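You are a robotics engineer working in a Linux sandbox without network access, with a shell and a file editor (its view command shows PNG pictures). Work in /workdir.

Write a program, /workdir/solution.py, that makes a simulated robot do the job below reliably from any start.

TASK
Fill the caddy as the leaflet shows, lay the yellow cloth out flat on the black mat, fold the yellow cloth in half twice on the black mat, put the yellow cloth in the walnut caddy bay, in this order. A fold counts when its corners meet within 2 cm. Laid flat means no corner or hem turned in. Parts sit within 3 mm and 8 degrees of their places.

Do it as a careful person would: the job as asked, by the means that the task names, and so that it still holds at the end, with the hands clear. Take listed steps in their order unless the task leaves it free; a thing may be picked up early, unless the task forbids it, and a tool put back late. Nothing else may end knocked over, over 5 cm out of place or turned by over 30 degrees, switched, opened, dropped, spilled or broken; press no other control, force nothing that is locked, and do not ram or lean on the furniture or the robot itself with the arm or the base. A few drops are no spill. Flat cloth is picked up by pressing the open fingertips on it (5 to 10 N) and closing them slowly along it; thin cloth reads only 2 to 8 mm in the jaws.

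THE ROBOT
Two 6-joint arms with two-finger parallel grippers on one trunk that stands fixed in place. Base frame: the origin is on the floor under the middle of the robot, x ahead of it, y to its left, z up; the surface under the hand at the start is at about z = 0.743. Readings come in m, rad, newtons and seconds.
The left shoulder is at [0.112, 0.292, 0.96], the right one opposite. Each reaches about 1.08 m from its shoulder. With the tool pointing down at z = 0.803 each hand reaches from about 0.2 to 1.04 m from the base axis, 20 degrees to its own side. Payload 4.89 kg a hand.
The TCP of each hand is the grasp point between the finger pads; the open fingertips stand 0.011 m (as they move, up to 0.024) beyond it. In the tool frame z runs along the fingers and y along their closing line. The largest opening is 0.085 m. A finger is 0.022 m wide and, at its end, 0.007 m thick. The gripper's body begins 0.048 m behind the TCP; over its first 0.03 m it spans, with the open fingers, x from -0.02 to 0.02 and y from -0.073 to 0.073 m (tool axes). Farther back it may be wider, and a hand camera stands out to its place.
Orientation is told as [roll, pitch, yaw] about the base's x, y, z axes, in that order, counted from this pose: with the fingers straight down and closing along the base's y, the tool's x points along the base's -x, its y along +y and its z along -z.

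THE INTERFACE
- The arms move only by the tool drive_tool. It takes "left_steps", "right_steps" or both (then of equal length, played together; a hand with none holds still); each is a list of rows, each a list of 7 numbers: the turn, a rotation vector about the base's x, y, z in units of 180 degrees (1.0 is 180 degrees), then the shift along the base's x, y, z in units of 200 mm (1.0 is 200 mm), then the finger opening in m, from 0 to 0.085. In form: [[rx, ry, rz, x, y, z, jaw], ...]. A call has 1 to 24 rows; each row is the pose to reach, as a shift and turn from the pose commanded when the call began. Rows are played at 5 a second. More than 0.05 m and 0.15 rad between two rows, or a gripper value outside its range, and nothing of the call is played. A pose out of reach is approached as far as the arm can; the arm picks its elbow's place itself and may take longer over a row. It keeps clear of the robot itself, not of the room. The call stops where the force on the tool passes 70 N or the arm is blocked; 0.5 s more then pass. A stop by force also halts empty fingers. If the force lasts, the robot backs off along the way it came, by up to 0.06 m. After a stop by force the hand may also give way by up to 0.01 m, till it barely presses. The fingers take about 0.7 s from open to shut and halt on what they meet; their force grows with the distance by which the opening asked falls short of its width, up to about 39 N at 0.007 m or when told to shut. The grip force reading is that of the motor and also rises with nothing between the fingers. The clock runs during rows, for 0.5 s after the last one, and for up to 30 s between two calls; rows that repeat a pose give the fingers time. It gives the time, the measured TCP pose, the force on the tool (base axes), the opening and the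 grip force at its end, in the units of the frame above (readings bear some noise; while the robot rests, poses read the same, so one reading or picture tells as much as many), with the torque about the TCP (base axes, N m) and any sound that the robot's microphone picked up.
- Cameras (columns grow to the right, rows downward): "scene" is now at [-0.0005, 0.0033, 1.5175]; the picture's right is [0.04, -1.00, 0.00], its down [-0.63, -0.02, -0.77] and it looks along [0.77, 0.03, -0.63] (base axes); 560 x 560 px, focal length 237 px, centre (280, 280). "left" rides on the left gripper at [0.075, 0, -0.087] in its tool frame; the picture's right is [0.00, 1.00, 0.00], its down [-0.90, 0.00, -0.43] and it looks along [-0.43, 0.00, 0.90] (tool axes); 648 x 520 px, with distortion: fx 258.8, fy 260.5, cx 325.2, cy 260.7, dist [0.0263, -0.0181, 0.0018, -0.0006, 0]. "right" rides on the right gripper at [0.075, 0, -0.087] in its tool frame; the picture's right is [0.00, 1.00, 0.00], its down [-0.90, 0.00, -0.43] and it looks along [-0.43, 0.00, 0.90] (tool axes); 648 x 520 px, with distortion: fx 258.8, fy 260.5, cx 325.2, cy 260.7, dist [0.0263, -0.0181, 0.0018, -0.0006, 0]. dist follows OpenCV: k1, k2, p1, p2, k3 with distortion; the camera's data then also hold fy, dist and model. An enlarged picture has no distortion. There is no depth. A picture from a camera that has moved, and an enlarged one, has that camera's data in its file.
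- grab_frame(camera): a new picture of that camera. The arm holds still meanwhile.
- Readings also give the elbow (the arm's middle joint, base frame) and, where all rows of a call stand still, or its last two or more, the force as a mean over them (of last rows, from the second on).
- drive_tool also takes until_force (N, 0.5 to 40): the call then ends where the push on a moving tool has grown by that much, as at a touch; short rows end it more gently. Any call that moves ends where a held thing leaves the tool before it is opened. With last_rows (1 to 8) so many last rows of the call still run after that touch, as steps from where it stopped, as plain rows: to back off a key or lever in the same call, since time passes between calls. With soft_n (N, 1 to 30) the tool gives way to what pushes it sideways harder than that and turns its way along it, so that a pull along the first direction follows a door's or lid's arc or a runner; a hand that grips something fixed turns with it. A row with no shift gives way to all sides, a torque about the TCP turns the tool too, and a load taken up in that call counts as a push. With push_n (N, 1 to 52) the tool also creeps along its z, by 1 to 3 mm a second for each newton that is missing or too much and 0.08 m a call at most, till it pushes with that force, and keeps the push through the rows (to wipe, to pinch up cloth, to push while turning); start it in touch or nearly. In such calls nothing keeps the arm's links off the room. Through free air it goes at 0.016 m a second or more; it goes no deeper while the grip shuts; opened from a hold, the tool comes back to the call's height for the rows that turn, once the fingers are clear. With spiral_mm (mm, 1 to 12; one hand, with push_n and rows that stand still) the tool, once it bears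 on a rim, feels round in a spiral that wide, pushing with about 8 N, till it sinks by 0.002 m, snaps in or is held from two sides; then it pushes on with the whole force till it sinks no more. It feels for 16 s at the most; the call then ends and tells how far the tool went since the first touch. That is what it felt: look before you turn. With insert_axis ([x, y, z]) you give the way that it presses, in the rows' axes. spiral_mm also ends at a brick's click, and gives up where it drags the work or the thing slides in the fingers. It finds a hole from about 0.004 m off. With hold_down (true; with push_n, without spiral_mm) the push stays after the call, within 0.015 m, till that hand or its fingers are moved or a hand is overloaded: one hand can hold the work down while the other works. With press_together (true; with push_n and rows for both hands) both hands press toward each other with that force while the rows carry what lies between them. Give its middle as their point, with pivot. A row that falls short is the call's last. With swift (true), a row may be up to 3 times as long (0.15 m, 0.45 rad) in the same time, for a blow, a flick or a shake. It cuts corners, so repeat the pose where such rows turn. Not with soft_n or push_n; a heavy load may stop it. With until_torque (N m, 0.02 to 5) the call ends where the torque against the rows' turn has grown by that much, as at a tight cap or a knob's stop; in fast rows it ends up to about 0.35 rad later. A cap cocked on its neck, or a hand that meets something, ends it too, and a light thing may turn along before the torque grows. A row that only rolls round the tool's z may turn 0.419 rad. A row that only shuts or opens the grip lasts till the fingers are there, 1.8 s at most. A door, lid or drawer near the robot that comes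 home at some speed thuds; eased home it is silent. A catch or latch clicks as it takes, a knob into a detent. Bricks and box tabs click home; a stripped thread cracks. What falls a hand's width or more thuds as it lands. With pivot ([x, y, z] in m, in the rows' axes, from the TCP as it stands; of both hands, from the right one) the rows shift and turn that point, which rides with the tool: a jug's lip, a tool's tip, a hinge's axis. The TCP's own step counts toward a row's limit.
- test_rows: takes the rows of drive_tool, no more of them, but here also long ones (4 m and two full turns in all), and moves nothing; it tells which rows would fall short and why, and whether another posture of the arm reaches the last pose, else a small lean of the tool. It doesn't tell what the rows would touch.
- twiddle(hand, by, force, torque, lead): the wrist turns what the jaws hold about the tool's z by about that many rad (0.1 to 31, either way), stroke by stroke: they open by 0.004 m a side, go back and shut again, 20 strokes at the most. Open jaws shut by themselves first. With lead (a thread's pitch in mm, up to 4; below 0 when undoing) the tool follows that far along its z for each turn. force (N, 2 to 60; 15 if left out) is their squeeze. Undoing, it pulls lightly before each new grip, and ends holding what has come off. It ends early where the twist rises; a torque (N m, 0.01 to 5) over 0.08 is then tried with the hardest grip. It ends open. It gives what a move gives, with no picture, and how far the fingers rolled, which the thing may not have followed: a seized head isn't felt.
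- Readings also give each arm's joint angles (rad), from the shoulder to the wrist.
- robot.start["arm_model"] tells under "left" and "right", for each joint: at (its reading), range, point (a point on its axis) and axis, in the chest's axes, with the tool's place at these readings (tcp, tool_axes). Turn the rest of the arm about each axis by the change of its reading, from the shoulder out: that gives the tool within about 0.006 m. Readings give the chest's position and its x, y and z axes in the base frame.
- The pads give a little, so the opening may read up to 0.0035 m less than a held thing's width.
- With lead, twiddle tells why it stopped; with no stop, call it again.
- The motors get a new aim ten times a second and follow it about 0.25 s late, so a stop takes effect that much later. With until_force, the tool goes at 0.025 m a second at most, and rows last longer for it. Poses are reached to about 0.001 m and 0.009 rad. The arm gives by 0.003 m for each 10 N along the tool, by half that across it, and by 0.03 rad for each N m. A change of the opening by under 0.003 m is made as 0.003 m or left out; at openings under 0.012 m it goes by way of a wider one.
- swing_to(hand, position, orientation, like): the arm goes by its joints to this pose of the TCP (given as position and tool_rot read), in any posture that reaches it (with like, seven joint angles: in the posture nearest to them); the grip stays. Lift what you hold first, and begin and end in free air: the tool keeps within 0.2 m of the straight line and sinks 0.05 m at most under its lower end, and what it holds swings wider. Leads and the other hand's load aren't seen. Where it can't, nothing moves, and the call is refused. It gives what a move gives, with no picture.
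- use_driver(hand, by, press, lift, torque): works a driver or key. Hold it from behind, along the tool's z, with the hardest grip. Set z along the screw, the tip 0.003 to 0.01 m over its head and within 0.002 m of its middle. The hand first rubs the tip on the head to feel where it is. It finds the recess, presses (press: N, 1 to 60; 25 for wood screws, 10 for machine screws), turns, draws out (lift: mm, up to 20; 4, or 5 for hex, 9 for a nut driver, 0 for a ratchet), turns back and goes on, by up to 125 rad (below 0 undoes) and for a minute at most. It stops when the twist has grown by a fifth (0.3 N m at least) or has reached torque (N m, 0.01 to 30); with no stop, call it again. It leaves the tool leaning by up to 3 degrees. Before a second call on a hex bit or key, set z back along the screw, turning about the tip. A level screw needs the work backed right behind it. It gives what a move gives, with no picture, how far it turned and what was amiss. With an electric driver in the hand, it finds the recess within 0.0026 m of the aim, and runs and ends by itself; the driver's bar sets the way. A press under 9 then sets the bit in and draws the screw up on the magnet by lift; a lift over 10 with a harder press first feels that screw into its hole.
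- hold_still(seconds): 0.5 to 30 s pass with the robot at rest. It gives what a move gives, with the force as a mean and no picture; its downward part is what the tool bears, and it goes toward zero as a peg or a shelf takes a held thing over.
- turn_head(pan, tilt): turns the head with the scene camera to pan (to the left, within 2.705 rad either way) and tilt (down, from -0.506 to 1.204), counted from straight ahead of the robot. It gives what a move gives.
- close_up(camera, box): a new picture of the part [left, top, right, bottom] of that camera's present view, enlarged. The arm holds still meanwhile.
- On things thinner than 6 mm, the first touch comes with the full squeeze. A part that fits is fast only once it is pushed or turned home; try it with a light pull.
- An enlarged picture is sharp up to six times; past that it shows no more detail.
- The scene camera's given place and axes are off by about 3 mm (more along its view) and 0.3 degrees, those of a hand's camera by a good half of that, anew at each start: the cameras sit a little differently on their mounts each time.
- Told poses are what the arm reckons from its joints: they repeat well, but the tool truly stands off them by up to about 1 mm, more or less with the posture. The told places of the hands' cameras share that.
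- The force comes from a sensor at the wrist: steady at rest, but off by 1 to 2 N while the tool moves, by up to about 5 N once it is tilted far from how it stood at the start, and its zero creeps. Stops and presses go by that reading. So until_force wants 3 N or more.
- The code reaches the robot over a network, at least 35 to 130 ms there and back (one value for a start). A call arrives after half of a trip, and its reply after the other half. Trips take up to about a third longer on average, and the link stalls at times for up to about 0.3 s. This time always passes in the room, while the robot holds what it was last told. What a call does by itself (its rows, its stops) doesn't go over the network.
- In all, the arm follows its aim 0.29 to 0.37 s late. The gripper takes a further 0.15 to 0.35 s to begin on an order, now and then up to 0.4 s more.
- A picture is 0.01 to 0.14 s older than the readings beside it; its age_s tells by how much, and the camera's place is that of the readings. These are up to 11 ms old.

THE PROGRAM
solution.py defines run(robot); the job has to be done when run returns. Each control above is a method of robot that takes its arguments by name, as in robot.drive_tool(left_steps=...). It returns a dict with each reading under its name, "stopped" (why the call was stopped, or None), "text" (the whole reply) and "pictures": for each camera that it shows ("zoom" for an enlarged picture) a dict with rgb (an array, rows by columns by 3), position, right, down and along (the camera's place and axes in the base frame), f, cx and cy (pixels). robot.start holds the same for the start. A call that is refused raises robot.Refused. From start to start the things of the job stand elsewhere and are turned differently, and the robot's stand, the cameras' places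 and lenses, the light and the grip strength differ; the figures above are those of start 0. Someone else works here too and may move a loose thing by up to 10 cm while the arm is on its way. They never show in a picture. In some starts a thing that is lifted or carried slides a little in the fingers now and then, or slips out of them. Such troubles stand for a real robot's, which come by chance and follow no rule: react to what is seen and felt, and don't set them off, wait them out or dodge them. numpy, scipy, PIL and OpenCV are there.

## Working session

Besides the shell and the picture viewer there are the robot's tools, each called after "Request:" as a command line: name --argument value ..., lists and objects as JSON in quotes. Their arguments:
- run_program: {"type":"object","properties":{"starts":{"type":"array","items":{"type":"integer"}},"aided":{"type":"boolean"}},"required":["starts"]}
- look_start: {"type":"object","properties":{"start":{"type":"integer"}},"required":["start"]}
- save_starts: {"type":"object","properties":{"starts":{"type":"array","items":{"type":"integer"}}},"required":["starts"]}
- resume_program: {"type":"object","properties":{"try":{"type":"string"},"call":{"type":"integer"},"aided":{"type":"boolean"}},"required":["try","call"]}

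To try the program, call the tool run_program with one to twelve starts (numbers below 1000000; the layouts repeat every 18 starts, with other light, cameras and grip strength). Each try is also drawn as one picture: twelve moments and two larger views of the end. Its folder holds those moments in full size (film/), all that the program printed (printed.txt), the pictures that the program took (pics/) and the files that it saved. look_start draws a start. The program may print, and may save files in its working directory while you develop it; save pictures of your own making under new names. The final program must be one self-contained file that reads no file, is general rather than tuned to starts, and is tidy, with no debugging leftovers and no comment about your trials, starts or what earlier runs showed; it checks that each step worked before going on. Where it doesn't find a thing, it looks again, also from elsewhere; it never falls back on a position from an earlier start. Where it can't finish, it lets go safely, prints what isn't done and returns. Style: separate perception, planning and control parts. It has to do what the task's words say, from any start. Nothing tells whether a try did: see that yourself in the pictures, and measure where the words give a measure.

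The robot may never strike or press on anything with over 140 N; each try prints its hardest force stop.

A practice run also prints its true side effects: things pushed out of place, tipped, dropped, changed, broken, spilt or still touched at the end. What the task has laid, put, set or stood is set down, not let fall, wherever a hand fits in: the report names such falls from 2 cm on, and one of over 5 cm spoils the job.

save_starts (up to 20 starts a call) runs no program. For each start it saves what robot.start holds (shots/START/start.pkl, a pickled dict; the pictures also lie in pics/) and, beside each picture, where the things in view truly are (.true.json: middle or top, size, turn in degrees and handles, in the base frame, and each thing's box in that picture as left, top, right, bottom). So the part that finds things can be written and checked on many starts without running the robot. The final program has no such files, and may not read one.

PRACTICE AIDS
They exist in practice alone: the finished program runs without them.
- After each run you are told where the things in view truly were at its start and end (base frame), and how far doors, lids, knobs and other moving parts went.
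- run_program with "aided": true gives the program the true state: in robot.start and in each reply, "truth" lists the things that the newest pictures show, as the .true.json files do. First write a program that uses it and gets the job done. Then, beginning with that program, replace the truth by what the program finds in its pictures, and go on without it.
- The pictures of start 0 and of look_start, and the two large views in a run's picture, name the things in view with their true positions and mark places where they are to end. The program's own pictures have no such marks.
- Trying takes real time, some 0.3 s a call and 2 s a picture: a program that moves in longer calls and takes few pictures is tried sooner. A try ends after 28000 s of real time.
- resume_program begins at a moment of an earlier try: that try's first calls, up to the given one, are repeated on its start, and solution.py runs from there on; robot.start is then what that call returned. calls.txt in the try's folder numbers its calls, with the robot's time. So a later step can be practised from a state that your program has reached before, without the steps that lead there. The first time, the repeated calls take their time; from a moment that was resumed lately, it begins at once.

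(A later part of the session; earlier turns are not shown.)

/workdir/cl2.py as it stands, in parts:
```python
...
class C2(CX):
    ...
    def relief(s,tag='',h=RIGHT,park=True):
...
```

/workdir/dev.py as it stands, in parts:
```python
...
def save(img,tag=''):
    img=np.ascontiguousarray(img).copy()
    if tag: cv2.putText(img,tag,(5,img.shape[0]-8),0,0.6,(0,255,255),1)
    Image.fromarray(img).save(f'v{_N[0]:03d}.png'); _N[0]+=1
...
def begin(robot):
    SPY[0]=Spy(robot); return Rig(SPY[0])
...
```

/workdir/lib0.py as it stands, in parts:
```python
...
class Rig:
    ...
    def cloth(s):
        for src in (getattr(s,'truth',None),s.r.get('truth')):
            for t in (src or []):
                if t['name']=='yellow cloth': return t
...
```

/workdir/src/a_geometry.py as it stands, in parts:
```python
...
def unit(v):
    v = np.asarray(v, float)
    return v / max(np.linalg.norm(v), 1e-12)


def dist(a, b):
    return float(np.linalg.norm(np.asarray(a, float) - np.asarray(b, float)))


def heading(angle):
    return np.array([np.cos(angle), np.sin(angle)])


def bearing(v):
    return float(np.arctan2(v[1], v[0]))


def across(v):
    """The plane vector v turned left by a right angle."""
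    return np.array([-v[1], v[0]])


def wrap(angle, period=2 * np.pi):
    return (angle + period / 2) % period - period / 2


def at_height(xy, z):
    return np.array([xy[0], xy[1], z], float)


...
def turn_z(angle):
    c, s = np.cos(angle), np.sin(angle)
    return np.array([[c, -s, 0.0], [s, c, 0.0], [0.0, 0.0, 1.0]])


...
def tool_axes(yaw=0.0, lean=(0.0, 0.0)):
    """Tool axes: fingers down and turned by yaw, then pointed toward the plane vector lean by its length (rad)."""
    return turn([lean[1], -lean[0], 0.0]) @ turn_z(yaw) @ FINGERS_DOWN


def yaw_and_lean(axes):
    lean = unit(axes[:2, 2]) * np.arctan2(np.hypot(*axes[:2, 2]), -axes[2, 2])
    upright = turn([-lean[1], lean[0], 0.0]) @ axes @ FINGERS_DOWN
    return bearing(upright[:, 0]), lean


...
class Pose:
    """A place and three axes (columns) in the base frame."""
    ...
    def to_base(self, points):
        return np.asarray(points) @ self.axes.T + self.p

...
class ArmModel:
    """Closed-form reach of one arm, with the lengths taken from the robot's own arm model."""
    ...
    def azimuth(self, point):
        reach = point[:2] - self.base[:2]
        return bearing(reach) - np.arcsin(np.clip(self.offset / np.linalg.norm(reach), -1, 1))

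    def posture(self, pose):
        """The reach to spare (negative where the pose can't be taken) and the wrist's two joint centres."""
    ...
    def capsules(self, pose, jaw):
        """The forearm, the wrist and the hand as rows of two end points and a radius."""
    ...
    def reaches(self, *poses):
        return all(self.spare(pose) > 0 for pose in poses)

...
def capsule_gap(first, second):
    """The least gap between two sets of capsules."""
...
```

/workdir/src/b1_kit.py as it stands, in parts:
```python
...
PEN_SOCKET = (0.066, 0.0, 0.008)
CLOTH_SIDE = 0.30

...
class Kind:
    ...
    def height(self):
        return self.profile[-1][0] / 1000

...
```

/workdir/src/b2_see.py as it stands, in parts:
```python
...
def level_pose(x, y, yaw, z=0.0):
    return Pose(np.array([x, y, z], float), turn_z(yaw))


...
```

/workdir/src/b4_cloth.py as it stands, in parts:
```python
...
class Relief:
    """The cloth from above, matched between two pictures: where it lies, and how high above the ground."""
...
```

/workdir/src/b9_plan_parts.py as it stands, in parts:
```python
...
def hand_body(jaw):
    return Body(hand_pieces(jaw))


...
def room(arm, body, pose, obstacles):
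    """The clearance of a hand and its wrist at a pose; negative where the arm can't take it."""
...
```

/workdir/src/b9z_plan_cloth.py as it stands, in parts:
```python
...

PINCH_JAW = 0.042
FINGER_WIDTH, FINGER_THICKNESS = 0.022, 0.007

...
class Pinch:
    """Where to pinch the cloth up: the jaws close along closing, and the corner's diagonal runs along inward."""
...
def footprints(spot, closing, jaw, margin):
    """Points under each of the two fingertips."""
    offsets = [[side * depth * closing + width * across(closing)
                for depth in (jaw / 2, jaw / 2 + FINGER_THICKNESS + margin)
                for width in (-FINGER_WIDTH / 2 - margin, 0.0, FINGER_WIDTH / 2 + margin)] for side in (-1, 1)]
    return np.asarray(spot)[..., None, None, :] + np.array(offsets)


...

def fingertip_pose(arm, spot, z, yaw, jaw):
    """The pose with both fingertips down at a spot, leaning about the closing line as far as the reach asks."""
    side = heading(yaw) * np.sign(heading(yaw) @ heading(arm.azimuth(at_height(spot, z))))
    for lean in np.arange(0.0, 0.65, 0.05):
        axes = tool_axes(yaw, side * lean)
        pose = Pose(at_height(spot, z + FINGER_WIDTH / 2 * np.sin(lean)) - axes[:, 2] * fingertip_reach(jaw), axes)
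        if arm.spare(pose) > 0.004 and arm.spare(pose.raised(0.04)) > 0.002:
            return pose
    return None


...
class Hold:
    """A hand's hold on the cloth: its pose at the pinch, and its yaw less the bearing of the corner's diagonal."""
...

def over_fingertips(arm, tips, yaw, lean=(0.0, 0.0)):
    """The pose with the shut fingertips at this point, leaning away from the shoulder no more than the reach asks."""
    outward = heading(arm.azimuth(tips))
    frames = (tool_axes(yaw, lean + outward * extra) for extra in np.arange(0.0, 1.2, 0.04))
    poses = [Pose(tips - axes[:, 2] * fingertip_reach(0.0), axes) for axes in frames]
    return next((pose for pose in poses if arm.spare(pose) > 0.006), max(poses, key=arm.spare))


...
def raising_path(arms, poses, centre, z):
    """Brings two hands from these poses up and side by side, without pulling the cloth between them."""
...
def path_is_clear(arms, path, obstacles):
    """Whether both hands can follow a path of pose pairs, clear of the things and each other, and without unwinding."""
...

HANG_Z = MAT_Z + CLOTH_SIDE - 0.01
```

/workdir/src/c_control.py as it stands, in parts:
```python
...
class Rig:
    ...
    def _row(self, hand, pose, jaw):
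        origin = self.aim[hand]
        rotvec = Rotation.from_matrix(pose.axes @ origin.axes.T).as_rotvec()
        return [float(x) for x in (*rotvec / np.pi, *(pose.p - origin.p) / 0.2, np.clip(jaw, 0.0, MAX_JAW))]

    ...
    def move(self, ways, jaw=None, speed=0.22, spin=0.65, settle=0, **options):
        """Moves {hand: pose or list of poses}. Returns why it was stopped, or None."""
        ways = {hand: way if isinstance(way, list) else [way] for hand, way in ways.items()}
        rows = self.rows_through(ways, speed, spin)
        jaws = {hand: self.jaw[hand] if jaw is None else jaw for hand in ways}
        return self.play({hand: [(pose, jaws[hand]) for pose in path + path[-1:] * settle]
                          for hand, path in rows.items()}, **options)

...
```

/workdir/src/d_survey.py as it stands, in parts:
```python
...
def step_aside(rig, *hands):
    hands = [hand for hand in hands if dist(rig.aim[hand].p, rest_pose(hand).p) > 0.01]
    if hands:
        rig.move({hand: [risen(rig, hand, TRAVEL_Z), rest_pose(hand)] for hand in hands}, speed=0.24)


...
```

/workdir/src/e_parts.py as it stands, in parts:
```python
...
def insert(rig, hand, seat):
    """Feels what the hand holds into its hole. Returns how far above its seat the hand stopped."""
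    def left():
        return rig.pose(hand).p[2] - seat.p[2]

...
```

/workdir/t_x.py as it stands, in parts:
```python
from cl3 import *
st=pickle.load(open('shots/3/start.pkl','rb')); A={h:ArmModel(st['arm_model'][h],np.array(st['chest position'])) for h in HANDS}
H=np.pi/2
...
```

Request:
run_program --starts '[8]' --aided true

```text
start 8: the program ran to its end; ended at 4 s after 4 calls; force stops 0; side effects: none; picture: runs/047_start8/film.png
truly, at the start (base frame, m): table oil bottle middle [0.582, 0.193, 0.784], turned -130.0 degrees; wood soap bottle middle [0.822, 0.211, 0.78], turned -160.0 degrees; touch up pen middle [0.672, 0.354, 0.792], turned -78.0 degrees; cork block middle [0.798, 0.331, 0.763], turned -123.0 degrees; wax tin middle [0.746, 0.197, 0.758], turned -132.0 degrees; wax applicator middle [0.789, 0.426, 0.765], turned -138.0 degrees; filler stick middle [0.712, 0.256, 0.766], turned -99.0 degrees; filler stick middle [0.671, 0.19, 0.766], turned 4.0 degrees; filler stick middle [0.579, 0.269, 0.766], turned 42.0 degrees; yellow cloth middle [0.397, 0.36, 0.76], its own corners [[0.347, 0.349, 0.741], [0.418, 0.287, 0.741], [0.34, 0.303, 0.752], [0.419, 0.488, 0.741]], 24% lying open; black mat top [0.512, -0.035, 0.743], turned -90.0 degrees; walnut caddy bay top [0.451, -0.355, 0.746], turned -90.0 degrees; pen holder middle [0.607, 0.341, 0.752], turned -78.0 degrees; leaflet middle [0.828, -0.119, 0.873], turned -97.0 degrees; walnut caddy middle [0.507, -0.355, 0.757], turned -90.0 degrees
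truly, at the end (base frame, m): table oil bottle middle [0.582, 0.193, 0.784], turned -130.0 degrees; wood soap bottle middle [0.822, 0.211, 0.78], turned -160.0 degrees; touch up pen middle [0.672, 0.354, 0.792], turned -78.0 degrees; cork block middle [0.798, 0.331, 0.763], turned -123.0 degrees; wax tin middle [0.746, 0.197, 0.758], turned -132.0 degrees; wax applicator middle [0.789, 0.426, 0.765], turned -138.0 degrees; filler stick middle [0.712, 0.256, 0.766], turned -99.0 degrees; filler stick middle [0.671, 0.19, 0.766], turned 4.0 degrees; filler stick middle [0.579, 0.269, 0.766], turned 42.0 degrees; yellow cloth middle [0.397, 0.36, 0.76], its own corners [[0.347, 0.349, 0.741], [0.418, 0.287, 0.741], [0.34, 0.303, 0.752], [0.419, 0.488, 0.741]], 24% lying open; black mat top [0.512, -0.035, 0.743], turned -90.0 degrees; walnut caddy bay top [0.451, -0.355, 0.746], turned -90.0 degrees; walnut caddy middle [0.507, -0.355, 0.757], turned -90.0 degrees; pen holder middle [0.607, 0.341, 0.752], turned -78.0 degrees; leaflet middle [0.828, -0.119, 0.873], turned -97.0 degrees
```

```bash
cd /workdir; for d in $(ls -d runs/* | tail -1); do grep -v '^#' $d/log.txt; done
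```

```text
>> [ 0.512 -0.035]
>> -0.14 []
>> left hand would fall short: row 4, 5, 6, 7, 8, 13, 14, 15 (row 4: the arm would meet the robot's body; short by 0.097 m and 0.419 rad; another posture of the arm reaches the last pose)
>> -0.11 []
>> left hand would fall short: row 4, 5, 6, 7, 8, 12, 13, 14, 15 (row 4: the arm would meet the robot's body; short by 0.097 m and 0.419 rad; another posture of the arm reaches the last pose)
>> -0.085 []
>> left hand would fall short: row 4, 12, 13, 14, 15 (row 4: the arm would meet the robot's body; short by 0.06 m and 0.244 rad; another posture of the arm reaches the last pose)
```

```bash
cd /workdir; ls runs/047_start8/film | head -20; python - <<'E'
from PIL import Image
im=Image.open('runs/047_start8/film.png'); print(im.size); im.resize((1000,int(1000*im.size[1]/im.size[0]))).save('pics/m.png')
import pickle,numpy as np
s=pickle.load(open('shots/8/start.pkl','rb')); m=s['arm_model']['left']
for k in m: print(k,np.round(m[k],3).tolist())
E
```

```text
00_0s.png
01_0s.png
02_0s.png
03_0s.png
04_0s.png
05_0s.png
06_4s.png
07_4s.png
08_4s.png
09_4s.png
10_4s.png
11_4s.png
(1280, 1000)
at [-0.167, -0.162, 0.0, 2.061, 1.899, 1.57, -0.167]
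range [[-2.967, 2.967], [-1.658, 1.955], [0.0, 0.0], [0.035, 2.862], [-1.152, 4.765], [-2.967, 2.967], [-3.054, 3.054]]
point [[0.06, 0.42, 0.0], [0.083, 0.284, 0.0], [0.083, 0.284, 0.0], [-0.006, 0.402, 0.419], [0.36, 0.463, 0.293], [0.381, 0.338, 0.293], [0.479, 0.355, 0.193]]
axis [[0.0, 0.0, -1.0], [-0.166, 0.986, 0.0], [0.0, 0.0, 0.0], [-0.166, 0.986, 0.0], [0.166, -0.986, 0.0], [0.986, 0.166, 0.0], [-0.0, 0.001, 1.0]]Traceback (most recent call last):
  File "<stdin>", line 5, in <module>
    return _wrapfunc(a, 'round', decimals=decimals, out=out)
    return _wrapit(obj, method, *args, **kwds)
    result = getattr(arr, method)(*args, **kwds)
numpy._core._exceptions._UFuncOutputCastingError: Cannot cast ufunc 'multiply' output from dtype('float64') to dtype('bool') with casting rule 'same_kind'
```

View /workdir/pics/m.png

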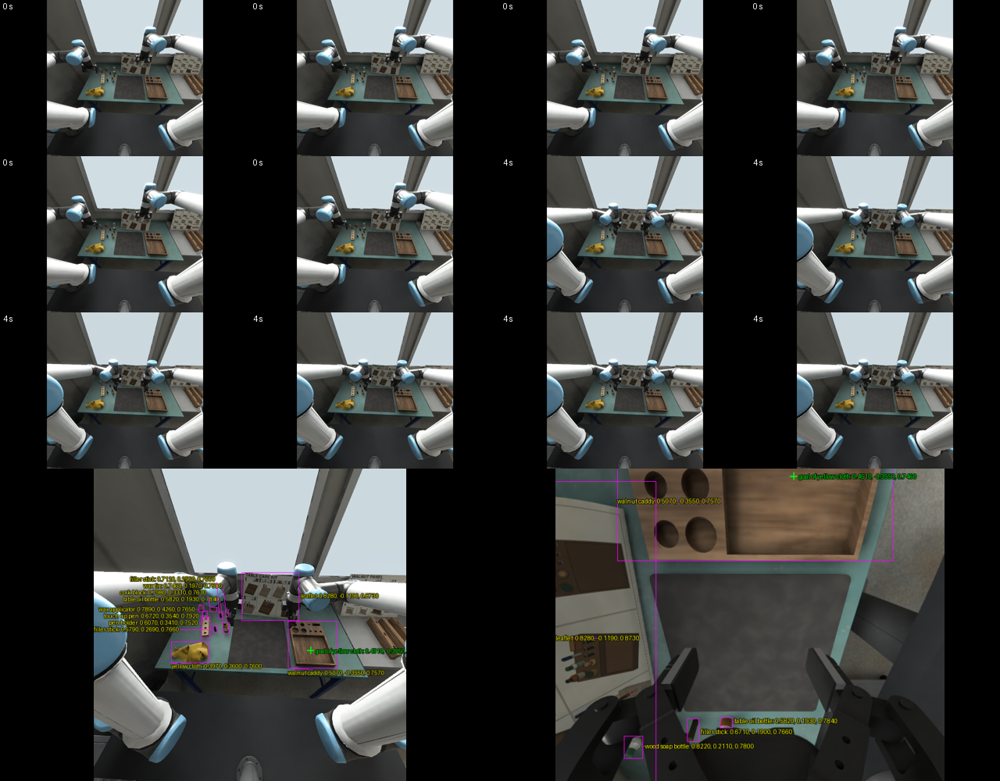

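```bash
cd /workdir; cat > solution.py <<'E'
import sys; sys.path.insert(0,'/workdir')
from cl3 import *
def run(robot):
    g=begin(robot); rng=np.random.default_rng(0); out=[]
    step_aside(g,RIGHT); g.move({LEFT:Pose(np.array([0.5,0.1,0.9]),tool_axes(0))})
    while len(out)<500:
        ax=tool_axes(rng.uniform(-1.7,1.7),heading(rng.uniform(-1.2,1.0))*rng.uniform(0,1.3))
        p=Pose(np.array([rng.uniform(0.3,0.55),rng.uniform(-0.25,0.35),rng.uniform(0.76,0.92)]),ax)
        if not g.arm[LEFT].reaches(p): continue
        r=robot.test_rows(left_steps=[g._row(LEFT,p,0.0)]); out.append((p.p,p.axes,r['text']))
    pickle.dump(out,open('/workdir/pics/body.pkl','wb'))
E
```

```text
(no output)
```

Request:
run_program --starts '[8]'

```text
start 8: the program ran to its end; ended at 76 s after 502 calls; force stops 0; side effects: none; picture: runs/048_start8/film.png
truly, at the start (base frame, m): table oil bottle middle [0.582, 0.193, 0.784], turned -130.0 degrees; wood soap bottle middle [0.822, 0.211, 0.78], turned -160.0 degrees; touch up pen middle [0.672, 0.354, 0.792], turned -78.0 degrees; cork block middle [0.798, 0.331, 0.763], turned -123.0 degrees; wax tin middle [0.746, 0.197, 0.758], turned -132.0 degrees; wax applicator middle [0.789, 0.426, 0.765], turned -138.0 degrees; filler stick middle [0.712, 0.256, 0.766], turned -99.0 degrees; filler stick middle [0.671, 0.19, 0.766], turned 4.0 degrees; filler stick middle [0.579, 0.269, 0.766], turned 42.0 degrees; yellow cloth middle [0.397, 0.36, 0.76], its own corners [[0.347, 0.349, 0.741], [0.418, 0.287, 0.741], [0.34, 0.303, 0.752], [0.419, 0.488, 0.741]], 24% lying open; black mat top [0.512, -0.035, 0.743], turned -90.0 degrees; walnut caddy bay top [0.451, -0.355, 0.746], turned -90.0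 degrees; pen holder middle [0.607, 0.341, 0.752], turned -78.0 degrees; leaflet middle [0.828, -0.119, 0.873], turned -97.0 degrees; walnut caddy middle [0.507, -0.355, 0.757], turned -90.0 degrees
truly, at the end (base frame, m): table oil bottle middle [0.582, 0.193, 0.784], turned -130.0 degrees; wood soap bottle middle [0.822, 0.211, 0.78], turned -160.0 degrees; touch up pen middle [0.672, 0.354, 0.792], turned -78.0 degrees; cork block middle [0.798, 0.331, 0.763], turned -123.0 degrees; wax tin middle [0.746, 0.197, 0.758], turned -132.0 degrees; wax applicator middle [0.789, 0.426, 0.765], turned -138.0 degrees; filler stick middle [0.712, 0.256, 0.766], turned -99.0 degrees; filler stick middle [0.671, 0.19, 0.766], turned 4.0 degrees; filler stick middle [0.579, 0.269, 0.766], turned 42.0 degrees; yellow cloth middle [0.397, 0.36, 0.76], its own corners [[0.347, 0.349, 0.741], [0.418, 0.287, 0.741], [0.34, 0.303, 0.752], [0.419, 0.488, 0.741]], 24% lying open; black mat top [0.512, -0.035, 0.743], turned -90.0 degrees; walnut caddy bay top [0.451, -0.355, 0.746], turned -90.0 degrees; pen holder middle [0.607, 0.341, 0.752], turned -78.0 degrees; walnut caddy middle [0.507, -0.355, 0.757], turned -90.0 degrees; leaflet middle [0.828, -0.119, 0.873], turned -97.0 degrees
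```

```bash
cd /workdir; cat > t_body.py <<'E'
from dev import *
import re,collections
D=pickle.load(open('pics/body.pkl','rb')); s=pickle.load(open('shots/8/start.pkl','rb'))
arm=ArmModel(s['arm_model']['left'],np.array(s['chest position']))
print(collections.Counter(re.sub(r'[-0-9.]+','N',t)[:110] for _,_,t in D).most_common(6))
F=[];Y=[]
for p,ax,t in D:
    P=Pose(p,ax); sp,c,f=arm.posture(P); C=arm.capsules(P,0.0)
    F.append([arm.azimuth(c),*c,*f,*C[0,:3],sp]); Y.append('body' in t)
F=np.array(F);Y=np.array(Y); print(Y.mean())
for i,n in enumerate('az cx cy cz fx fy fz ex ey ez spare'.split()):
    o=np.argsort(F[:,i]); e=np.cumsum(~Y[o])+(Y.sum()-np.cumsum(Y[o])); k=e.argmin(); e2=len(Y)-e; k2=e2.argmin()
    print(n,e[k],round(F[o[k],i],3),e2[k2],round(F[o[k2],i],3))
E
python t_body.py
```

```text
[('every row is in reach', 446), ("left hand would fall short: row N (row N: the arm would meet the robot's body; short by N m and N rad; no clea", 32), ("left hand would fall short: row N (row N: the arm would meet the robot's body; short by N m and N rad; another", 10), ('left hand would fall short: row N (row N: the arm would meet the other arm; short by N m and N rad; no clear p', 9), ('left hand would fall short: row N (row N: joint N at its end (N is at the shoulder); short by N m and N rad; a', 2), ("left hand would fall short: row N (row N: the arm can't take that pose from this posture; short by N m and N r", 1)]
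0.084
az 43 -1.336 39 0.548
cx 37 0.092 42 0.544
cy 43 -0.362 40 0.454
cz 29 0.898 42 1.161
fx 30 0.182 42 0.541
fy 43 -0.213 41 0.524
fz 31 0.833 42 1.16
ex 41 -0.164 35 0.422
ey 38 0.109 41 0.535
ez 30 1.15 42 1.385
spare 43 0.002 42 0.327
```

```bash
cd /workdir; cat >> t_body.py <<'E'
W=[]
for p,ax,t in D:
    P=Pose(p,ax); C=arm.capsules(P,0.0); W.append(C)
W=np.array(W)
np.set_printoptions(precision=2)
pts=W[:,:,None,0:3]+(W[:,:,None,3:6]-W[:,:,None,0:3])*np.linspace(0,1,6)[:,None]; R=W[:,:,6]
def gapf(q):
    a,b,z0,z1,r=q; d=np.stack([np.maximum(np.abs(pts[...,0])-a,0),np.maximum(np.abs(pts[...,1])-b,0),np.maximum(np.maximum(z0-pts[...,2],pts[...,2]-z1),0)],-1)
    return (np.linalg.norm(d,axis=-1)-R[...,None]-r).min((1,2))
ok=np.array([t.startswith('every') or 'body' in t for _,_,t in D])
res=optimize.differential_evolution(lambda q:np.sum(ok*np.logaddexp(0,gapf(q)*np.where(Y,1,-1)/0.004).clip(0,4)),[(0,.25),(0,.45),(0.0,1.0),(0.7,1.3),(0,.2)],seed=0,maxiter=40,popsize=10)
G=gapf(res.x); print(res.x.round(3),res.fun,((G<0)!=Y)[ok].sum())
for i in np.flatnonzero(((G<0)!=Y)&ok): print(Y[i],round(G[i],3),F[i],D[i][2][70:120])
E
python t_body.py | tail -32
```

```text
[('every row is in reach', 446), ("left hand would fall short: row N (row N: the arm would meet the robot's body; short by N m and N rad; no clea", 32), ("left hand would fall short: row N (row N: the arm would meet the robot's body; short by N m and N rad; another", 10), ('left hand would fall short: row N (row N: the arm would meet the other arm; short by N m and N rad; no clear p', 9), ('left hand would fall short: row N (row N: joint N at its end (N is at the shoulder); short by N m and N rad; a', 2), ("left hand would fall short: row N (row N: the arm can't take that pose from this posture; short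 by N m and N r", 1)]
0.084
az 43 -1.336 39 0.548
cx 37 0.092 42 0.544
cy 43 -0.362 40 0.454
cz 29 0.898 42 1.161
fx 30 0.182 42 0.541
fy 43 -0.213 41 0.524
fz 31 0.833 42 1.16
ex 41 -0.164 35 0.422
ey 38 0.109 41 0.535
ez 30 1.15 42 1.385
spare 43 0.002 42 0.327
[0.06 0.45 0.83 0.7  0.13] 49.983824162579694 14
True 0.067 [-0.98  0.22 -0.06  0.9   0.28  0.09  0.94  0.2   0.21  1.3   0.24] 's body; short by 0.028 m and 0.244 rad; no clear 
True 0.003 [-1.15  0.09  0.02  0.96  0.18  0.14  0.89  0.17  0.17  1.28  0.15] 's body; short by 0.01 m and 0.07 rad; no clear po
True 0.053 [-1.19  0.19 -0.28  0.89  0.29 -0.15  0.95  0.18  0.11  1.22  0.2 ] 's body; short by 0.071 m and 0.332 rad; no clear 
True 0.085 [-1.02  0.21 -0.08  0.96  0.29  0.04  1.03  0.16  0.25  1.34  0.29] 's body; short by 0.006 m and 0.035 rad; no clear 
True 0.0 [-0.53  0.16  0.21  0.97  0.19  0.34  0.88  0.34  0.25  1.23  0.01] 's body; short by 0.006 m and 0.07 rad; no clear p
True 0.034 [-0.08  0.27  0.27  0.95  0.21  0.41  0.87  0.4   0.39  1.21  0.02] 's body; short by 0.003 m and 0.035 rad; no clear 
True 0.168 [ 0.8   0.26  0.43  1.08  0.1   0.46  1.12 -0.16  0.19  1.24  0.01] 's body; short by 0.007 m and 0.035 rad; no clear 
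True 0.171 [0.78 0.34 0.51 0.99 0.18 0.53 1.02 0.08 0.44 1.38 0.01] 's body; short by 0.048 m and 0.367 rad; another p
True 0.136 [ 0.79  0.29  0.46  1.    0.15  0.51  1.07 -0.04  0.32  1.36  0.01] 's body; short by 0.046 m and 0.297 rad; another p
True 0.243 [-0.97  0.4  -0.31  0.99  0.46 -0.17  1.05  0.26  0.13  1.2   0.09] 's body; short by 0.014 m and 0.07 rad; no clear p
True 0.171 [-0.78  0.4  -0.11  0.89  0.43  0.05  0.91  0.28  0.2   1.25  0.29] 's body; short by 0.013 m and 0.105 rad; no clear 
True 0.123 [-0.83  0.24  0.03  1.01  0.27  0.19  1.02  0.15  0.33  1.37  0.15] 's body; short by 0.02 m and 0.157 rad; no clear p
False -0.005 [-1.12  0.09  0.04  0.97  0.2   0.14  0.88  0.18  0.16  1.28  0.16] 
True 0.034 [0.45 0.33 0.4  0.92 0.2  0.48 0.86 0.38 0.58 1.19 0.02] 's body; short by 0.009 m and 0.087 rad; no clear 
```

```bash
cd /workdir; cat > t_body.py <<'E'
from dev import *
D=pickle.load(open('pics/body.pkl','rb')); s=pickle.load(open('shots/8/start.pkl','rb'))
arm=ArmModel(s['arm_model']['left'],np.array(s['chest position']))
np.set_printoptions(precision=2)
rows=[]
for p,ax,t in D:
    if not (t.startswith('every') or 'body' in t): continue
    P=Pose(p,ax); sp,c,f=arm.posture(P); C=arm.capsules(P,0.0); az=arm.azimuth(c); nrm=at_height(heading(az+np.pi/2),0)
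    own=capsule_gap(C[5:6],C[1:2]); own2=capsule_gap(C[4:5],C[1:2]); own3=capsule_gap(C[3:4],C[1:2])
    rows.append(('body' in t,own,own2,own3,np.degrees(np.arcsin(ax[:,2]@nrm)),c,f,sp))
for r in sorted([r for r in rows if r[0]],key=lambda r:r[1]): print('B %.3f %.3f %.3f %3.0f'%r[1:5],r[5],r[6],round(r[7],2))
for r in sorted([r for r in rows if not r[0]],key=lambda r:r[1])[:8]: print('ok %.3f %.3f %.3f %3.0f'%r[1:5],r[5],r[6])
E
python t_body.py
```

```text
B -0.056 -0.015 0.047  62 [0.09 0.15 0.87] [0.16 0.28 0.79] 0.08
B -0.028 0.032 0.047  61 [ 0.17 -0.08  0.9 ] [0.25 0.05 0.84] 0.27
B -0.019 0.021 0.047  56 [0.07 0.01 0.88] [0.18 0.11 0.79] 0.22
B -0.016 0.032 0.047  55 [0.19 0.15 0.9 ] [0.2  0.32 0.85] 0.05
B -0.014 0.015 0.047  46 [0.09 0.17 0.91] [0.15 0.3  0.83] 0.04
B -0.001 0.017 0.047  13 [0.15 0.29 0.86] [0.11 0.42 0.77] 0.04
B 0.002 0.053 0.047  43 [ 0.13 -0.17  0.94] [ 0.24 -0.07  0.86] 0.29
B 0.011 0.028 0.047  62 [0.2  0.1  0.87] [0.23 0.26 0.83] 0.11
B 0.041 0.009 0.047  48 [0.22 0.21 0.89] [0.2  0.36 0.81] 0.05
B 0.042 0.029 0.047  64 [0.24 0.03 1.01] [0.27 0.19 1.02] 0.15
B 0.043 0.025 0.047  65 [0.09 0.02 0.96] [0.18 0.14 0.89] 0.15
B 0.046 0.047 0.047  38 [ 0.22 -0.04  0.87] [0.3  0.07 0.78] 0.3
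B 0.050 0.025 0.047  68 [ 0.22 -0.06  0.9 ] [0.28 0.09 0.94] 0.24
B 0.062 0.036 0.047  58 [ 0.21 -0.08  0.96] [0.29 0.04 1.03] 0.29
B 0.062 0.033 0.047  61 [ 0.4  -0.11  0.89] [0.43 0.05 0.91] 0.29
B 0.062 0.021 0.047  51 [0.2  0.12 0.88] [0.24 0.26 0.8 ] 0.13
B 0.063 0.023 0.047  70 [ 0.19 -0.28  0.89] [ 0.29 -0.15  0.95] 0.2
B 0.065 0.032 0.047  61 [ 0.4  -0.31  0.99] [ 0.46 -0.17  1.05] 0.09
B 0.071 0.034 0.047  24 [0.2  0.22 0.95] [0.2  0.37 0.86] 0.02
B 0.072 0.019 0.047  11 [0.09 0.27 0.86] [0.09 0.41 0.76] 0.04
B 0.084 0.060 0.047 -18 [0.16 0.27 0.87] [0.14 0.41 0.78] 0.04
B 0.087 0.029 0.047  29 [0.16 0.21 0.97] [0.19 0.34 0.88] 0.01
B 0.094 0.044 0.047  51 [ 0.13 -0.14  0.91] [ 0.23 -0.02  0.84] 0.32
B 0.097 0.048 0.047  18 [0.22 0.16 0.9 ] [0.24 0.31 0.82] 0.09
B 0.101 0.043 0.047   5 [0.11 0.23 0.92] [0.14 0.37 0.83] 0.01
B 0.113 0.046 0.047   2 [0.17 0.23 0.91] [0.19 0.37 0.82] 0.03
B 0.113 0.045 0.047   5 [0.16 0.17 0.9 ] [0.22 0.29 0.81] 0.1
B 0.115 0.060 0.047  32 [ 0.21 -0.1   0.91] [0.3  0.   0.82] 0.31
B 0.126 0.050 0.047  -6 [0.24 0.27 0.89] [0.21 0.41 0.8 ] 0.06
B 0.129 0.037 0.047 -35 [0.25 0.25 0.89] [0.22 0.39 0.81] 0.06
B 0.130 0.049 0.047  -9 [0.16 0.18 0.9 ] [0.22 0.31 0.8 ] 0.09
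B 0.131 0.047 0.047  -1 [0.17 0.17 0.89] [0.22 0.31 0.8 ] 0.09
B 0.137 0.065 0.047 -24 [0.18 0.31 0.83] [0.12 0.43 0.74] 0.07
B 0.144 0.050 0.047 -22 [0.27 0.34 0.87] [0.2  0.46 0.78] 0.07
B 0.147 0.033 0.047 -44 [0.27 0.27 0.95] [0.21 0.41 0.87] 0.02
B 0.149 0.043 0.047 -13 [0.18 0.15 0.93] [0.23 0.29 0.84] 0.09
B 0.156 0.053 0.047   0 [0.18 0.04 0.94] [0.26 0.16 0.85] 0.18
B 0.167 0.071 0.047 -41 [0.26 0.43 1.08] [0.1  0.46 1.12] 0.01
B 0.171 0.030 0.047 -72 [0.3  0.36 0.87] [0.17 0.46 0.83] 0.01
B 0.181 0.067 0.047 -60 [0.29 0.46 1.  ] [0.15 0.51 1.07] 0.01
B 0.183 0.033 0.047 -59 [0.33 0.4  0.92] [0.2  0.48 0.86] 0.02
B 0.194 0.067 0.047 -61 [0.34 0.51 0.99] [0.18 0.53 1.02] 0.01
ok -0.027 0.034 0.047  59 [0.21 0.08 0.92] [0.24 0.25 0.95]
ok -0.025 0.035 0.047  58 [ 0.35 -0.32  1.02] [ 0.42 -0.16  1.  ]
ok -0.025 0.034 0.047  60 [0.29 0.07 0.98] [0.3  0.24 0.98]
ok -0.025 0.032 0.047  61 [ 0.21 -0.18  0.92] [ 0.29 -0.03  0.93]
ok -0.021 0.030 0.047  60 [0.33 0.13 0.9 ] [0.32 0.29 0.84]
ok -0.017 0.041 0.047  53 [ 0.15 -0.13  0.93] [0.23 0.01 0.89]
ok -0.017 0.034 0.047  60 [ 0.29 -0.02  1.03] [0.32 0.14 1.01]
ok -0.015 0.042 0.047  53 [ 0.18 -0.01  0.93] [0.25 0.13 0.87]
```

```bash
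cd /workdir
sed -n 1,140p src/b9_plan_parts.py
```

```text
# =============================================================================
# Planning: clearances, routes and grasps
# =============================================================================

class Body:
    """Convex pieces that move as one."""

    def __init__(self, pieces):
        self.pieces = pieces
        self.corners = np.concatenate(pieces)
        self.faces = [np.unique(spatial.ConvexHull(piece).equations.round(6), axis=0) for piece in pieces]

    def gap(self, pose, points, limit=0.03):
        """How near the nearest of these points is to the body at this pose, up to a limit."""
        corners = pose.to_base(self.corners)
        near = np.all((points > corners.min(0) - limit) & (points < corners.max(0) + limit), axis=1)
        local = pose.to_local(points[near])
        for piece, faces in zip(self.pieces, self.faces):
            close = local[np.all((local > piece.min(0) - limit) & (local < piece.max(0) + limit), axis=1)]
            if len(close):
                limit = min(limit, float((close @ faces[:, :3].T + faces[:, 3]).max(1).min()))
                if limit <= 0:
                    break
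        return limit

    def lowest(self, pose):
        return float(pose.to_base(self.corners)[:, 2].min())


@functools.lru_cache(maxsize=None)
def hand_body(jaw):
    return Body(hand_pieces(jaw))


def loaded_hand_body(jaw, kind, held):
    """The hand with a thing of this kind at the pose held in the tool frame."""
    return Body(hand_pieces(jaw) + [held.to_base(np.concatenate(pieces_of(kind)))])


def furniture_points(bench):
    """Points on the caddy and the leaflet."""
    top = Grid.around((0, 0), max(CADDY_SIZE) / 2, 0.005).points(CADDY_Z).reshape(-1, 3)
    top = top[np.all(np.abs(top[:, :2]) <= np.array(CADDY_SIZE) / 2, axis=1)
              & np.any(np.abs(top[:, :2] - BAY_CENTRE) >= np.array(BAY_SIZE) / 2, axis=1)]
    rims = [rim(centre, size, CADDY_Z, 0.004, 0)[0] for centre, size in (((0, 0), CADDY_SIZE), (BAY_CENTRE, BAY_SIZE))]
    depth, width, height = np.array(LEAFLET_SIZE) + (0.02, 0.024, 0.005)
    sheet = [rim((0, 0), (0.03 + (depth - 0.03) * (1 - share), width), TABLE_Z + height * share, 0.009, 0)[0]
             for share in np.linspace(0, 1, 30)]
    return np.vstack([bench.caddy.to_base(np.vstack([top, *rims])), bench.leaflet.to_base(np.vstack(sheet))])


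class World:
    """What is known of the table: the fixed things, the loose ones, the parts set in, and points on all else."""

    def __init__(self, bench):
        self.bench = bench
        self.loose, self.seated, self.empty_holes = [], [], list(HOLES)
        self.leftover = np.zeros((0, 3))

    def seat(self, part, hole):
        self.loose = [thing for thing in self.loose if thing is not part]
        self.seated.append(part)
        self.empty_holes.remove(hole)

    def move_caddy(self, pose):
        for part in self.seated:
            part.pose = pose @ self.bench.caddy.inverse() @ part.pose
        self.bench.caddy = pose

    def obstacles(self, but=None):
        things = [thing.points() for thing in self.loose + self.seated if thing is not but]
        return np.vstack([furniture_points(self.bench), self.leftover, *things])


def room(arm, body, pose, obstacles):
    """The clearance of a hand and its wrist at a pose; negative where the arm can't take it."""
    spare, *joints = arm.posture(pose)
    if spare <= 0.002:
        return -1.0
    high = obstacles[obstacles[:, 2] > min(joint[2] for joint in joints) - 0.1]
    wrist = min((np.linalg.norm(high - joint, axis=1).min(initial=1.0) for joint in joints)) - 0.07
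    return min(body.gap(pose, obstacles), wrist, *(joint[2] - MAT_Z - 0.07 for joint in joints))


def route(arm, body, start, goal, obstacles, bench, lift=0.0):
    """Poses that lead up, across and down to above the goal, as low as is clear; None where there are none."""
    lobby = bench.mat.to_base([-0.06, 0.0, 0.0])
    detours = [[], [Pose(np.array([min(start.p[0], lobby[0]), start.p[1], 0.0]), start.axes)],
               [Pose(np.array([min(goal.p[0], lobby[0]), goal.p[1], 0.0]), goal.axes)]]
    detours.append(detours[1] + detours[2])
    for floor, detour in itertools.product(MAT_Z + np.array([0.025, 0.05, 0.075, 0.11, 0.16]), detours):
        stops = [pose.raised(max(floor - body.lowest(pose), extra)) for pose, extra in ((start, lift), (goal, 0.0))]
        stops[1:1] = [pose.raised(floor - body.lowest(pose)) for pose in detour]
        steps = (pose for a, b in zip(stops, stops[1:])
                 for pose in [a] + arm.between(a, b, 1 + int(dist(a.p, b.p) / 0.02 + dist(arm.angles(a), arm.angles(b)) / 0.2)))
        if all(room(arm, body, pose, obstacles) > 0.012 and body.lowest(pose) > MAT_Z + 0.012 for pose in steps):
            return stops
    return None


@dataclass
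class Grasp:
    """A way to hold a part: the tool's pose in the part's frame, the width held, and the part's turn as the jaws shut."""
    tool: Pose
    width: float
    skew: float = 0.0

    def on(self, pose):
        return pose @ level_pose(0, 0, self.skew) @ self.tool


def grasps_of(thing, ground):
    """All grasps of a part with the jaws closing level, and the fingertips above the ground."""
    kind = thing.kind
    size = np.resize(kind.size_at(kind.hold), 2)
    angles = np.radians(np.arange(0, 360, 15 if kind.is_round else 90))
    skews = (0.0,) if kind.is_round or not thing.upright else (0.0, -0.22, 0.22, -0.44, 0.44)
    for angle, skew, pitch in itertools.product(angles, skews, np.radians(np.arange(-70, 71, 7))):
        axes = turn_z(angle) @ turn([0, pitch, 0]) @ FINGERS_DOWN
        width = float(size[int(abs(axes[1, 1]) > 0.7)])
        grasp = Grasp(Pose(kind.hold * UP - axes[:, 2] * (fingertip_reach(width) - kind.bite), axes), width, skew)
        tool = grasp.on(thing.pose)
        if abs(tool.axes[2, 1]) < 0.15 and tool.axes[2, 2] < -0.33:
            tips = tool.to_base([[side * 0.011, 0, fingertip_reach(width)] for side in (-1, 1)])
            rise = max(0.0, ground + 0.002 - tips[:, 2].min())
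            yield replace(grasp, tool=grasp.tool.shifted(thing.pose.axes.T @ UP * rise))


def strain(arm, pose):
    """How awkward a pose is for the arm: by its lean and the turn of the wrist."""
    yaw, *lean = arm.angles(pose)
    twist = abs(yaw - arm.azimuth(pose.p))
    return np.hypot(*lean) + 0.04 * twist + 2 * max(0.0, twist - 2.3)


@dataclass
class Transfer:
    """A plan to take a part with a hand and set it down at a goal, which may be in a hole."""
```

```bash
cd /workdir; sed -i 's/^CLOTH_SIDE = 0.30/CLOTH_SIDE = 0.295/' src/b1_kit.py
cat >> src/b4_cloth.py <<'E'


@dataclass
class Hem:
    """A straight stretch of the cloth's outline, with the cloth on its left."""
    ends: np.ndarray
    share: float

    @property
    def length(self):
        return dist(*self.ends)

    @property
    def along(self):
        return unit(self.ends[1] - self.ends[0])

    @property
    def inward(self):
        return across(self.along)


def find_hems(relief, shortest=0.19):
    """The long straight stretches that bound the cloth."""
    outline = relief.outline
    depths = outline @ heading(np.radians(np.arange(360)))
    weights = np.exp(-((depths.max(0) - depths) / 0.005) ** 2)
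    support = weights.sum(0)
    hems = []
    for index in np.flatnonzero((support == ndimage.maximum_filter1d(support, 51, mode="wrap")) & (support > 25)):
        along = heading(np.radians(index + 90))
        near = outline[depths[:, index] > depths[:, index].max() - 0.009]
        line = np.average(outline, axis=0, weights=weights[:, index])
        stations = (near - line) @ along
        if np.ptp(stations) > shortest:
            hems.append(Hem(line + np.outer([stations.min(), stations.max()], along), len(near) * 0.002 / np.ptp(stations)))
    return hems


@dataclass
class Square:
    """The place of the whole cloth if it lay flat, points round its rim, and how far the cloth falls short of each."""
    pose: Pose
    rim: np.ndarray
    gaps: np.ndarray


def fit_square(relief):
    """The square of the cloth's size that holds its outline and touches it along the greatest length."""
    outline = relief.outline
    rough = np.radians(cv2.minAreaRect(np.float32(outline))[2])
    fits = []
    for angle in wrap(rough + np.radians(np.arange(-12, 12.1, 0.5)), np.pi / 2):
        score, centre = 0.0, np.zeros(2)
        for axis in (heading(angle), heading(angle + np.pi / 2)):
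            places = outline @ axis
            middles = (places.min() + places.max()) / 2 + np.arange(-0.04, 0.04, 0.0005)
            beyond = np.abs(places - middles[:, None]) - CLOTH_SIDE / 2
            scores = np.sum(np.exp(-(beyond / 0.003) ** 2) - 3 * (beyond > 0.004), axis=1)
            score, centre = score + scores.max(), centre + axis * middles[scores.argmax()]
        fits.append((score, level_pose(*centre, angle)))
    pose = max(fits, key=lambda fit: fit[0])[1]
    side = np.column_stack([np.linspace(-0.5, 0.5, 40, endpoint=False), np.full(40, -0.5), np.zeros(40)]) * CLOTH_SIDE
    points = pose.to_base(np.vstack([side @ turn_z(k * np.pi / 2).T for k in range(4)]))[:, :2]
    return Square(pose, points, spatial.cKDTree(outline).query(points)[0])
E
cat > t_sq.py <<'E'
from dev import *
for f in sys.argv[1:]:
    views,c,half,b,cl=pickle.load(open(f,'rb')); r=Relief(views,b,c,half); t=time.time(); s=fit_square(r)
    print(f[5:],round(r.area/CLOTH_SIDE**2,3),cl['lies_open'],'gap',(s.gaps.reshape(4,-1).max(1)*1000).round(1),'h',(np.percentile(r.height[r.mask],[50,90,99.5])*1000).round(1),'c',((np.mean(cl['own_corners'],0)[:2]-s.pose.p[:2])*1000).round(1),[(round(np.degrees(bearing(h.inward))),round(h.length,3),round(h.share,2)) for h in find_hems(r)])
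E
python t_sq.py $(ls runs/023*/n*.pkl) $(ls runs/019_start3/n*.pkl | head -6) 2>&1 | cut -c1-260
```

```text
023_start3/n000_a.pkl 0.999 0.98 gap [28.8  4.   4.3 23.4] h [ 3.  5. 11.] c [2.6 3.8] [(-90, 0.295, np.float64(1.04)), (-1, 0.252, np.float64(1.04)), (89, 0.248, np.float64(1.04)), (177, 0.279, np.float64(1.04))]
023_start3/n001_end.pkl 1.013 0.98 gap [3.8 3.9 3.4 4. ] h [2. 4. 6.] c [-1.5 -0.4] [(-90, 0.297, np.float64(1.04)), (-1, 0.288, np.float64(1.05)), (89, 0.295, np.float64(1.04)), (178, 0.297, np.float64(1.03))]
019_start3/n000_relief.pkl 0.159 0.2 gap [158.6 138.7 167.8 174.1] h [45.2 63.2 65. ] c [ -8.8 -75.2] []
019_start3/n001_relief.pkl 0.261 0.35 gap [134.5  90.3 184.9 190.1] h [24.2 44.  54.8] c [  29.1 -112.4] []
019_start3/n002_relief.pkl 0.43 0.5 gap [ 75.1 134.8 141.1  86.7] h [13.  49.4 63.8] c [-14.7  -7.8] [(-137, 0.191, np.float64(1.05))]
019_start3/n003_relief.pkl 0.854 0.85 gap [41.4 45.  40.2 24.1] h [ 5.  16.  22.4] c [-10.9   4.8] [(180, 0.254, np.float64(1.04)), (-92, 0.234, np.float64(0.98)), (-5, 0.235, np.float64(1.02)), (87, 0.192, np.float64(1.04))]
019_start3/n004_relief.pkl 0.786 0.79 gap [25.4 50.1 72.2 72.4] h [ 3.  22.4 31.4] c [-13.4 -23. ] [(-83, 0.258, np.float64(0.95)), (0, 0.226, np.float64(1.07)), (87, 0.274, np.float64(0.66))]
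019_start3/n005_relief.pkl 0.637 0.66 gap [78.8 45.2 87.1 92. ] h [ 7.  29.6 44. ] c [ 27.2 -28.8] [(-91, 0.2, np.float64(0.8)), (71, 0.204, np.float64(1.06))]
```

```bash
cd /workdir; python - <<'E'
import re
p='src/b9z_plan_cloth.py'; s=open(p).read()
s=s.replace('''def fingertip_pose(''','''def pinches_across(hem, relief, jaw=WIDE_JAW):
    """A pinch across a hem near each of its ends, where the cloth lies low under both fingertips; or None."""
    pinches = []
    for end, along in zip(hem.ends, (hem.along, -hem.along)):
        insets = np.arange(0.008, 0.08, 0.001)
        spots = end + np.outer(insets, along) + hem.inward * (TAIL + (jaw + FINGER_THICKNESS) / 2)
        covered = relief.at(relief.mask, footprints(spots, hem.inward, jaw, 0.003)).min((1, 2)) > 0.5
        under = footprints(spots, hem.inward, jaw, 0.0)
        heights, grounds = relief.at(relief.height, under), relief.at(relief.ground, under)
        flaws = np.where(covered, insets / 0.015 + np.maximum(heights.mean(2).max(1) - 0.005, 0) / 0.004, np.inf)
        best = np.argmin(flaws)
        if not covered[best]:
            return None
        pinches.append(Pinch(spots[best], hem.inward, hem.inward, grounds[best].max(), heights[best].max(), flaws[best], jaw))
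    return pinches


def fingertip_pose(''')
s=s.replace('PINCH_JAW = 0.042\n','PINCH_JAW, WIDE_JAW = 0.042, 0.052\nTAIL = 0.015\n')
s=s.replace('''HANG_Z = MAT_Z + CLOTH_SIDE - 0.01
''','''def hem_path(arms, mat, way, span, stages):
    """Pose pairs that hold a hem across the mat, from (distance along the way, height, lean toward the way) stages."""
    return [{hand: over_fingertips(arms[hand], mat.to_base([way * x, OUTWARD[hand] * span / 2, MAT_Z + z]),
                                   -OUTWARD[hand] * np.pi / 2, np.array([way * lean, 0.0]), toward=np.array([1.0, 0.0]))
             for hand in HANDS} for x, z, lean in stages]


def plan_hem_lay(arms, relief, mat, obstacles, shun):
    """The best hem to lay the cloth by, as its cost, two holds and the way in which to lay it; or None."""
    plans = []
    for hem, way in itertools.product(find_hems(relief), (-1, 1)):
        pinches = pinches_across(hem, relief)
        swing = wrap(bearing([-way, 0.0]) - bearing(hem.inward))
        if pinches is None or abs(swing) > 1.9:
            continue
        holds = {}
        for hand, pinch in zip(HANDS, pinches[::-way]):
            pose = fingertip_pose(arms[hand], pinch.spot, pinch.ground, -OUTWARD[hand] * np.pi / 2 - swing, pinch.jaw)
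            if pose is not None and room(arms[hand], hand_body(pinch.jaw), pose, obstacles) > 0.004:
                holds[hand] = Hold(hand, pinch, pose, 0.0, pinch.flaw + 2 * np.hypot(*yaw_and_lean(pose.axes)[1]))
        if len(holds) == 2 and dist(*(pinch.spot for pinch in pinches)) > 0.14:
            cost = sum(hold.cost for hold in holds.values()) + abs(CLOTH_SIDE - hem.length) / 0.01 + 4 * max(0.0, 1 - hem.share)
            plans.append((cost + 0.8 * abs(swing) + shun(hem), holds, way))
    for cost, holds, way in sorted(plans, key=lambda plan: plan[0]):
        poses = {hand: hold.pose for hand, hold in holds.items()}
        apart = capsule_gap(*(arms[hand].capsules(poses[hand], WIDE_JAW) for hand in HANDS)) > ARM_GAP + 0.004
        if apart and path_is_clear(arms, [poses, *raising_path(arms, poses, mat.p, HANG_Z)], obstacles):
            return cost, holds, way
    return None
''')
s=s.replace('TAIL = 0.015\n','TAIL = 0.015\nHANG_Z = MAT_Z + CLOTH_SIDE - 0.01\n')
s=s.replace('def over_fingertips(arm, tips, yaw, lean=(0.0, 0.0)):','def over_fingertips(arm, tips, yaw, lean=(0.0, 0.0), toward=None):')
s=s.replace('''    outward = heading(arm.azimuth(tips))
    frames''','''    outward = heading(arm.azimuth(tips)) if toward is None else toward
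    frames''')
open(p,'w').write(s.rstrip()+'\n')
E
sed -n 1,40p src/b2_see.py | grep -n "def \|^[A-Z]"; grep -n "^def \|^class " src/b2_see.py src/b3_parts.py; grep -n -A4 "def level_pose\|def ground_z\|def corners_of" src/*.py
```

```text
7:def ramp(value, low, high):
11:def colours(view):
18:def table_colour(view):
24:def grey_gain(rgb):
30:def level_pose(x, y, yaw, z=0.0):
34:def corners_of(centre, size, z):
39:def rim(centre, size, z, spacing, margin=0.002):
src/b2_see.py:7:def ramp(value, low, high):
src/b2_see.py:11:def colours(view):
src/b2_see.py:18:def table_colour(view):
src/b2_see.py:24:def grey_gain(rgb):
src/b2_see.py:30:def level_pose(x, y, yaw, z=0.0):
src/b2_see.py:34:def corners_of(centre, size, z):
src/b2_see.py:39:def rim(centre, size, z, spacing, margin=0.002):
src/b2_see.py:55:def picture_normals(view, points, normals):
src/b2_see.py:65:def steepest_step(image, pixels, directions, reach, rising=False):
src/b2_see.py:82:def best_match(grid, layers, yaws):
src/b2_see.py:100:def border_boxes(size, width, weight):
src/b2_see.py:107:def find_mat(view):
src/b2_see.py:119:def find_caddy(view):
src/b2_see.py:133:def find_leaflet(view, mat):
src/b2_see.py:144:def mat_outline(mat, eye):
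src/b2_see.py:152:def caddy_outline(holes):
src/b2_see.py:159:def nudge(values):
src/b2_see.py:164:def slid(pose, values):
src/b2_see.py:169:def best_slide(outlines, reach=0.03, step=0.0015):
src/b2_see.py:181:def first_fit(sightings, things):
src/b2_see.py:194:def adjust(sightings, things, cameras, reaches=(0.005, 0.003, 0.0015, 0.0015)):
src/b2_see.py:239:def refind_caddy(view, caddy, holes):
src/b2_see.py:247:def silhouette(view, pose, pieces, grow=0):
src/b2_see.py:256:def own_hand_mask(view, tool, jaw):
src/b3_parts.py:8:class Skin:
src/b3_parts.py:17:def skin_of(kind, spacing):
src/b3_parts.py:40:def pieces_of(kind):
src/b3_parts.py:47:class Thing:
src/b3_parts.py:67:def mixture(features, paint):
src/b3_parts.py:76:def local_mean(features, mask, radius, default):
src/b3_parts.py:85:class Evidence:
src/b3_parts.py:121:def largest_patches(mask):
src/b3_parts.py:128:def convex_cover(mask):
src/b3_parts.py:133:def caddy_block():
src/b3_parts.py:137:def leaflet_wedge(margin=0.0):
src/b3_parts.py:143:def weigh(kind, places, axes, evidences, spacing):
src/b3_parts.py:160:def refine(thing, evidences, moves, first=0.004, last=0.0003):
src/b3_parts.py:179:def level_moves(thing):
src/b3_parts.py:188:def restings(kind):
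src/b3_parts.py:201:def ground_z(bench, xy):
src/b3_parts.py:212:def occupied_places(evidences, bench, grid):
src/b3_parts.py:224:def guesses(kind, places, evidences, keep):
src/b3_parts.py:247:def pen_in_holder(holder):
src/b3_parts.py:253:def fine_pieces(kind):
src/b3_parts.py:260:def contour(thing, view, count=90):
src/b3_parts.py:288:def moved(thing, move):
src/b3_parts.py:294:def snap(thing, views, moves, reaches=(0.003, 0.0015, 0.001)):
src/b3_parts.py:325:def fit(thing, evidences, first=0.004):
src/b3_parts.py:331:def find_things(evidences, bench, grid, kinds):
src/b3_parts.py:357:def stands_in(thing, holder):
src/b3_parts.py:361:def leftover_points(evidences, bench, grid):
src/b3_parts.py:378:def find_in_hand(kind, view, tool, held):
src/b3_parts.py:394:def has_slid(gripped, seen, eye):
src/b2_see.py:30:def level_pose(x, y, yaw, z=0.0):
src/b2_see.py-31-    return Pose(np.array([x, y, z], float), turn_z(yaw))
src/b2_see.py-32-
src/b2_see.py-33-
src/b2_see.py:34:def corners_of(centre, size, z):
src/b2_see.py-35-    signs = np.array([[-1, -1], [1, -1], [1, 1], [-1, 1]])
src/b2_see.py-36-    return np.column_stack([np.asarray(centre) + signs * np.asarray(size) / 2, np.full(4, z)])
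src/b2_see.py-37-
src/b2_see.py-38-
--
src/b3_parts.py:201:def ground_z(bench, xy):
src/b3_parts.py-202-    """The height of the table, the mat, the caddy or its bay under these places."""
src/b3_parts.py-203-    points = np.concatenate([xy, np.zeros_like(xy[..., :1])], -1)
src/b3_parts.py-204-
src/b3_parts.py-205-    def within(pose, centre, size):
```

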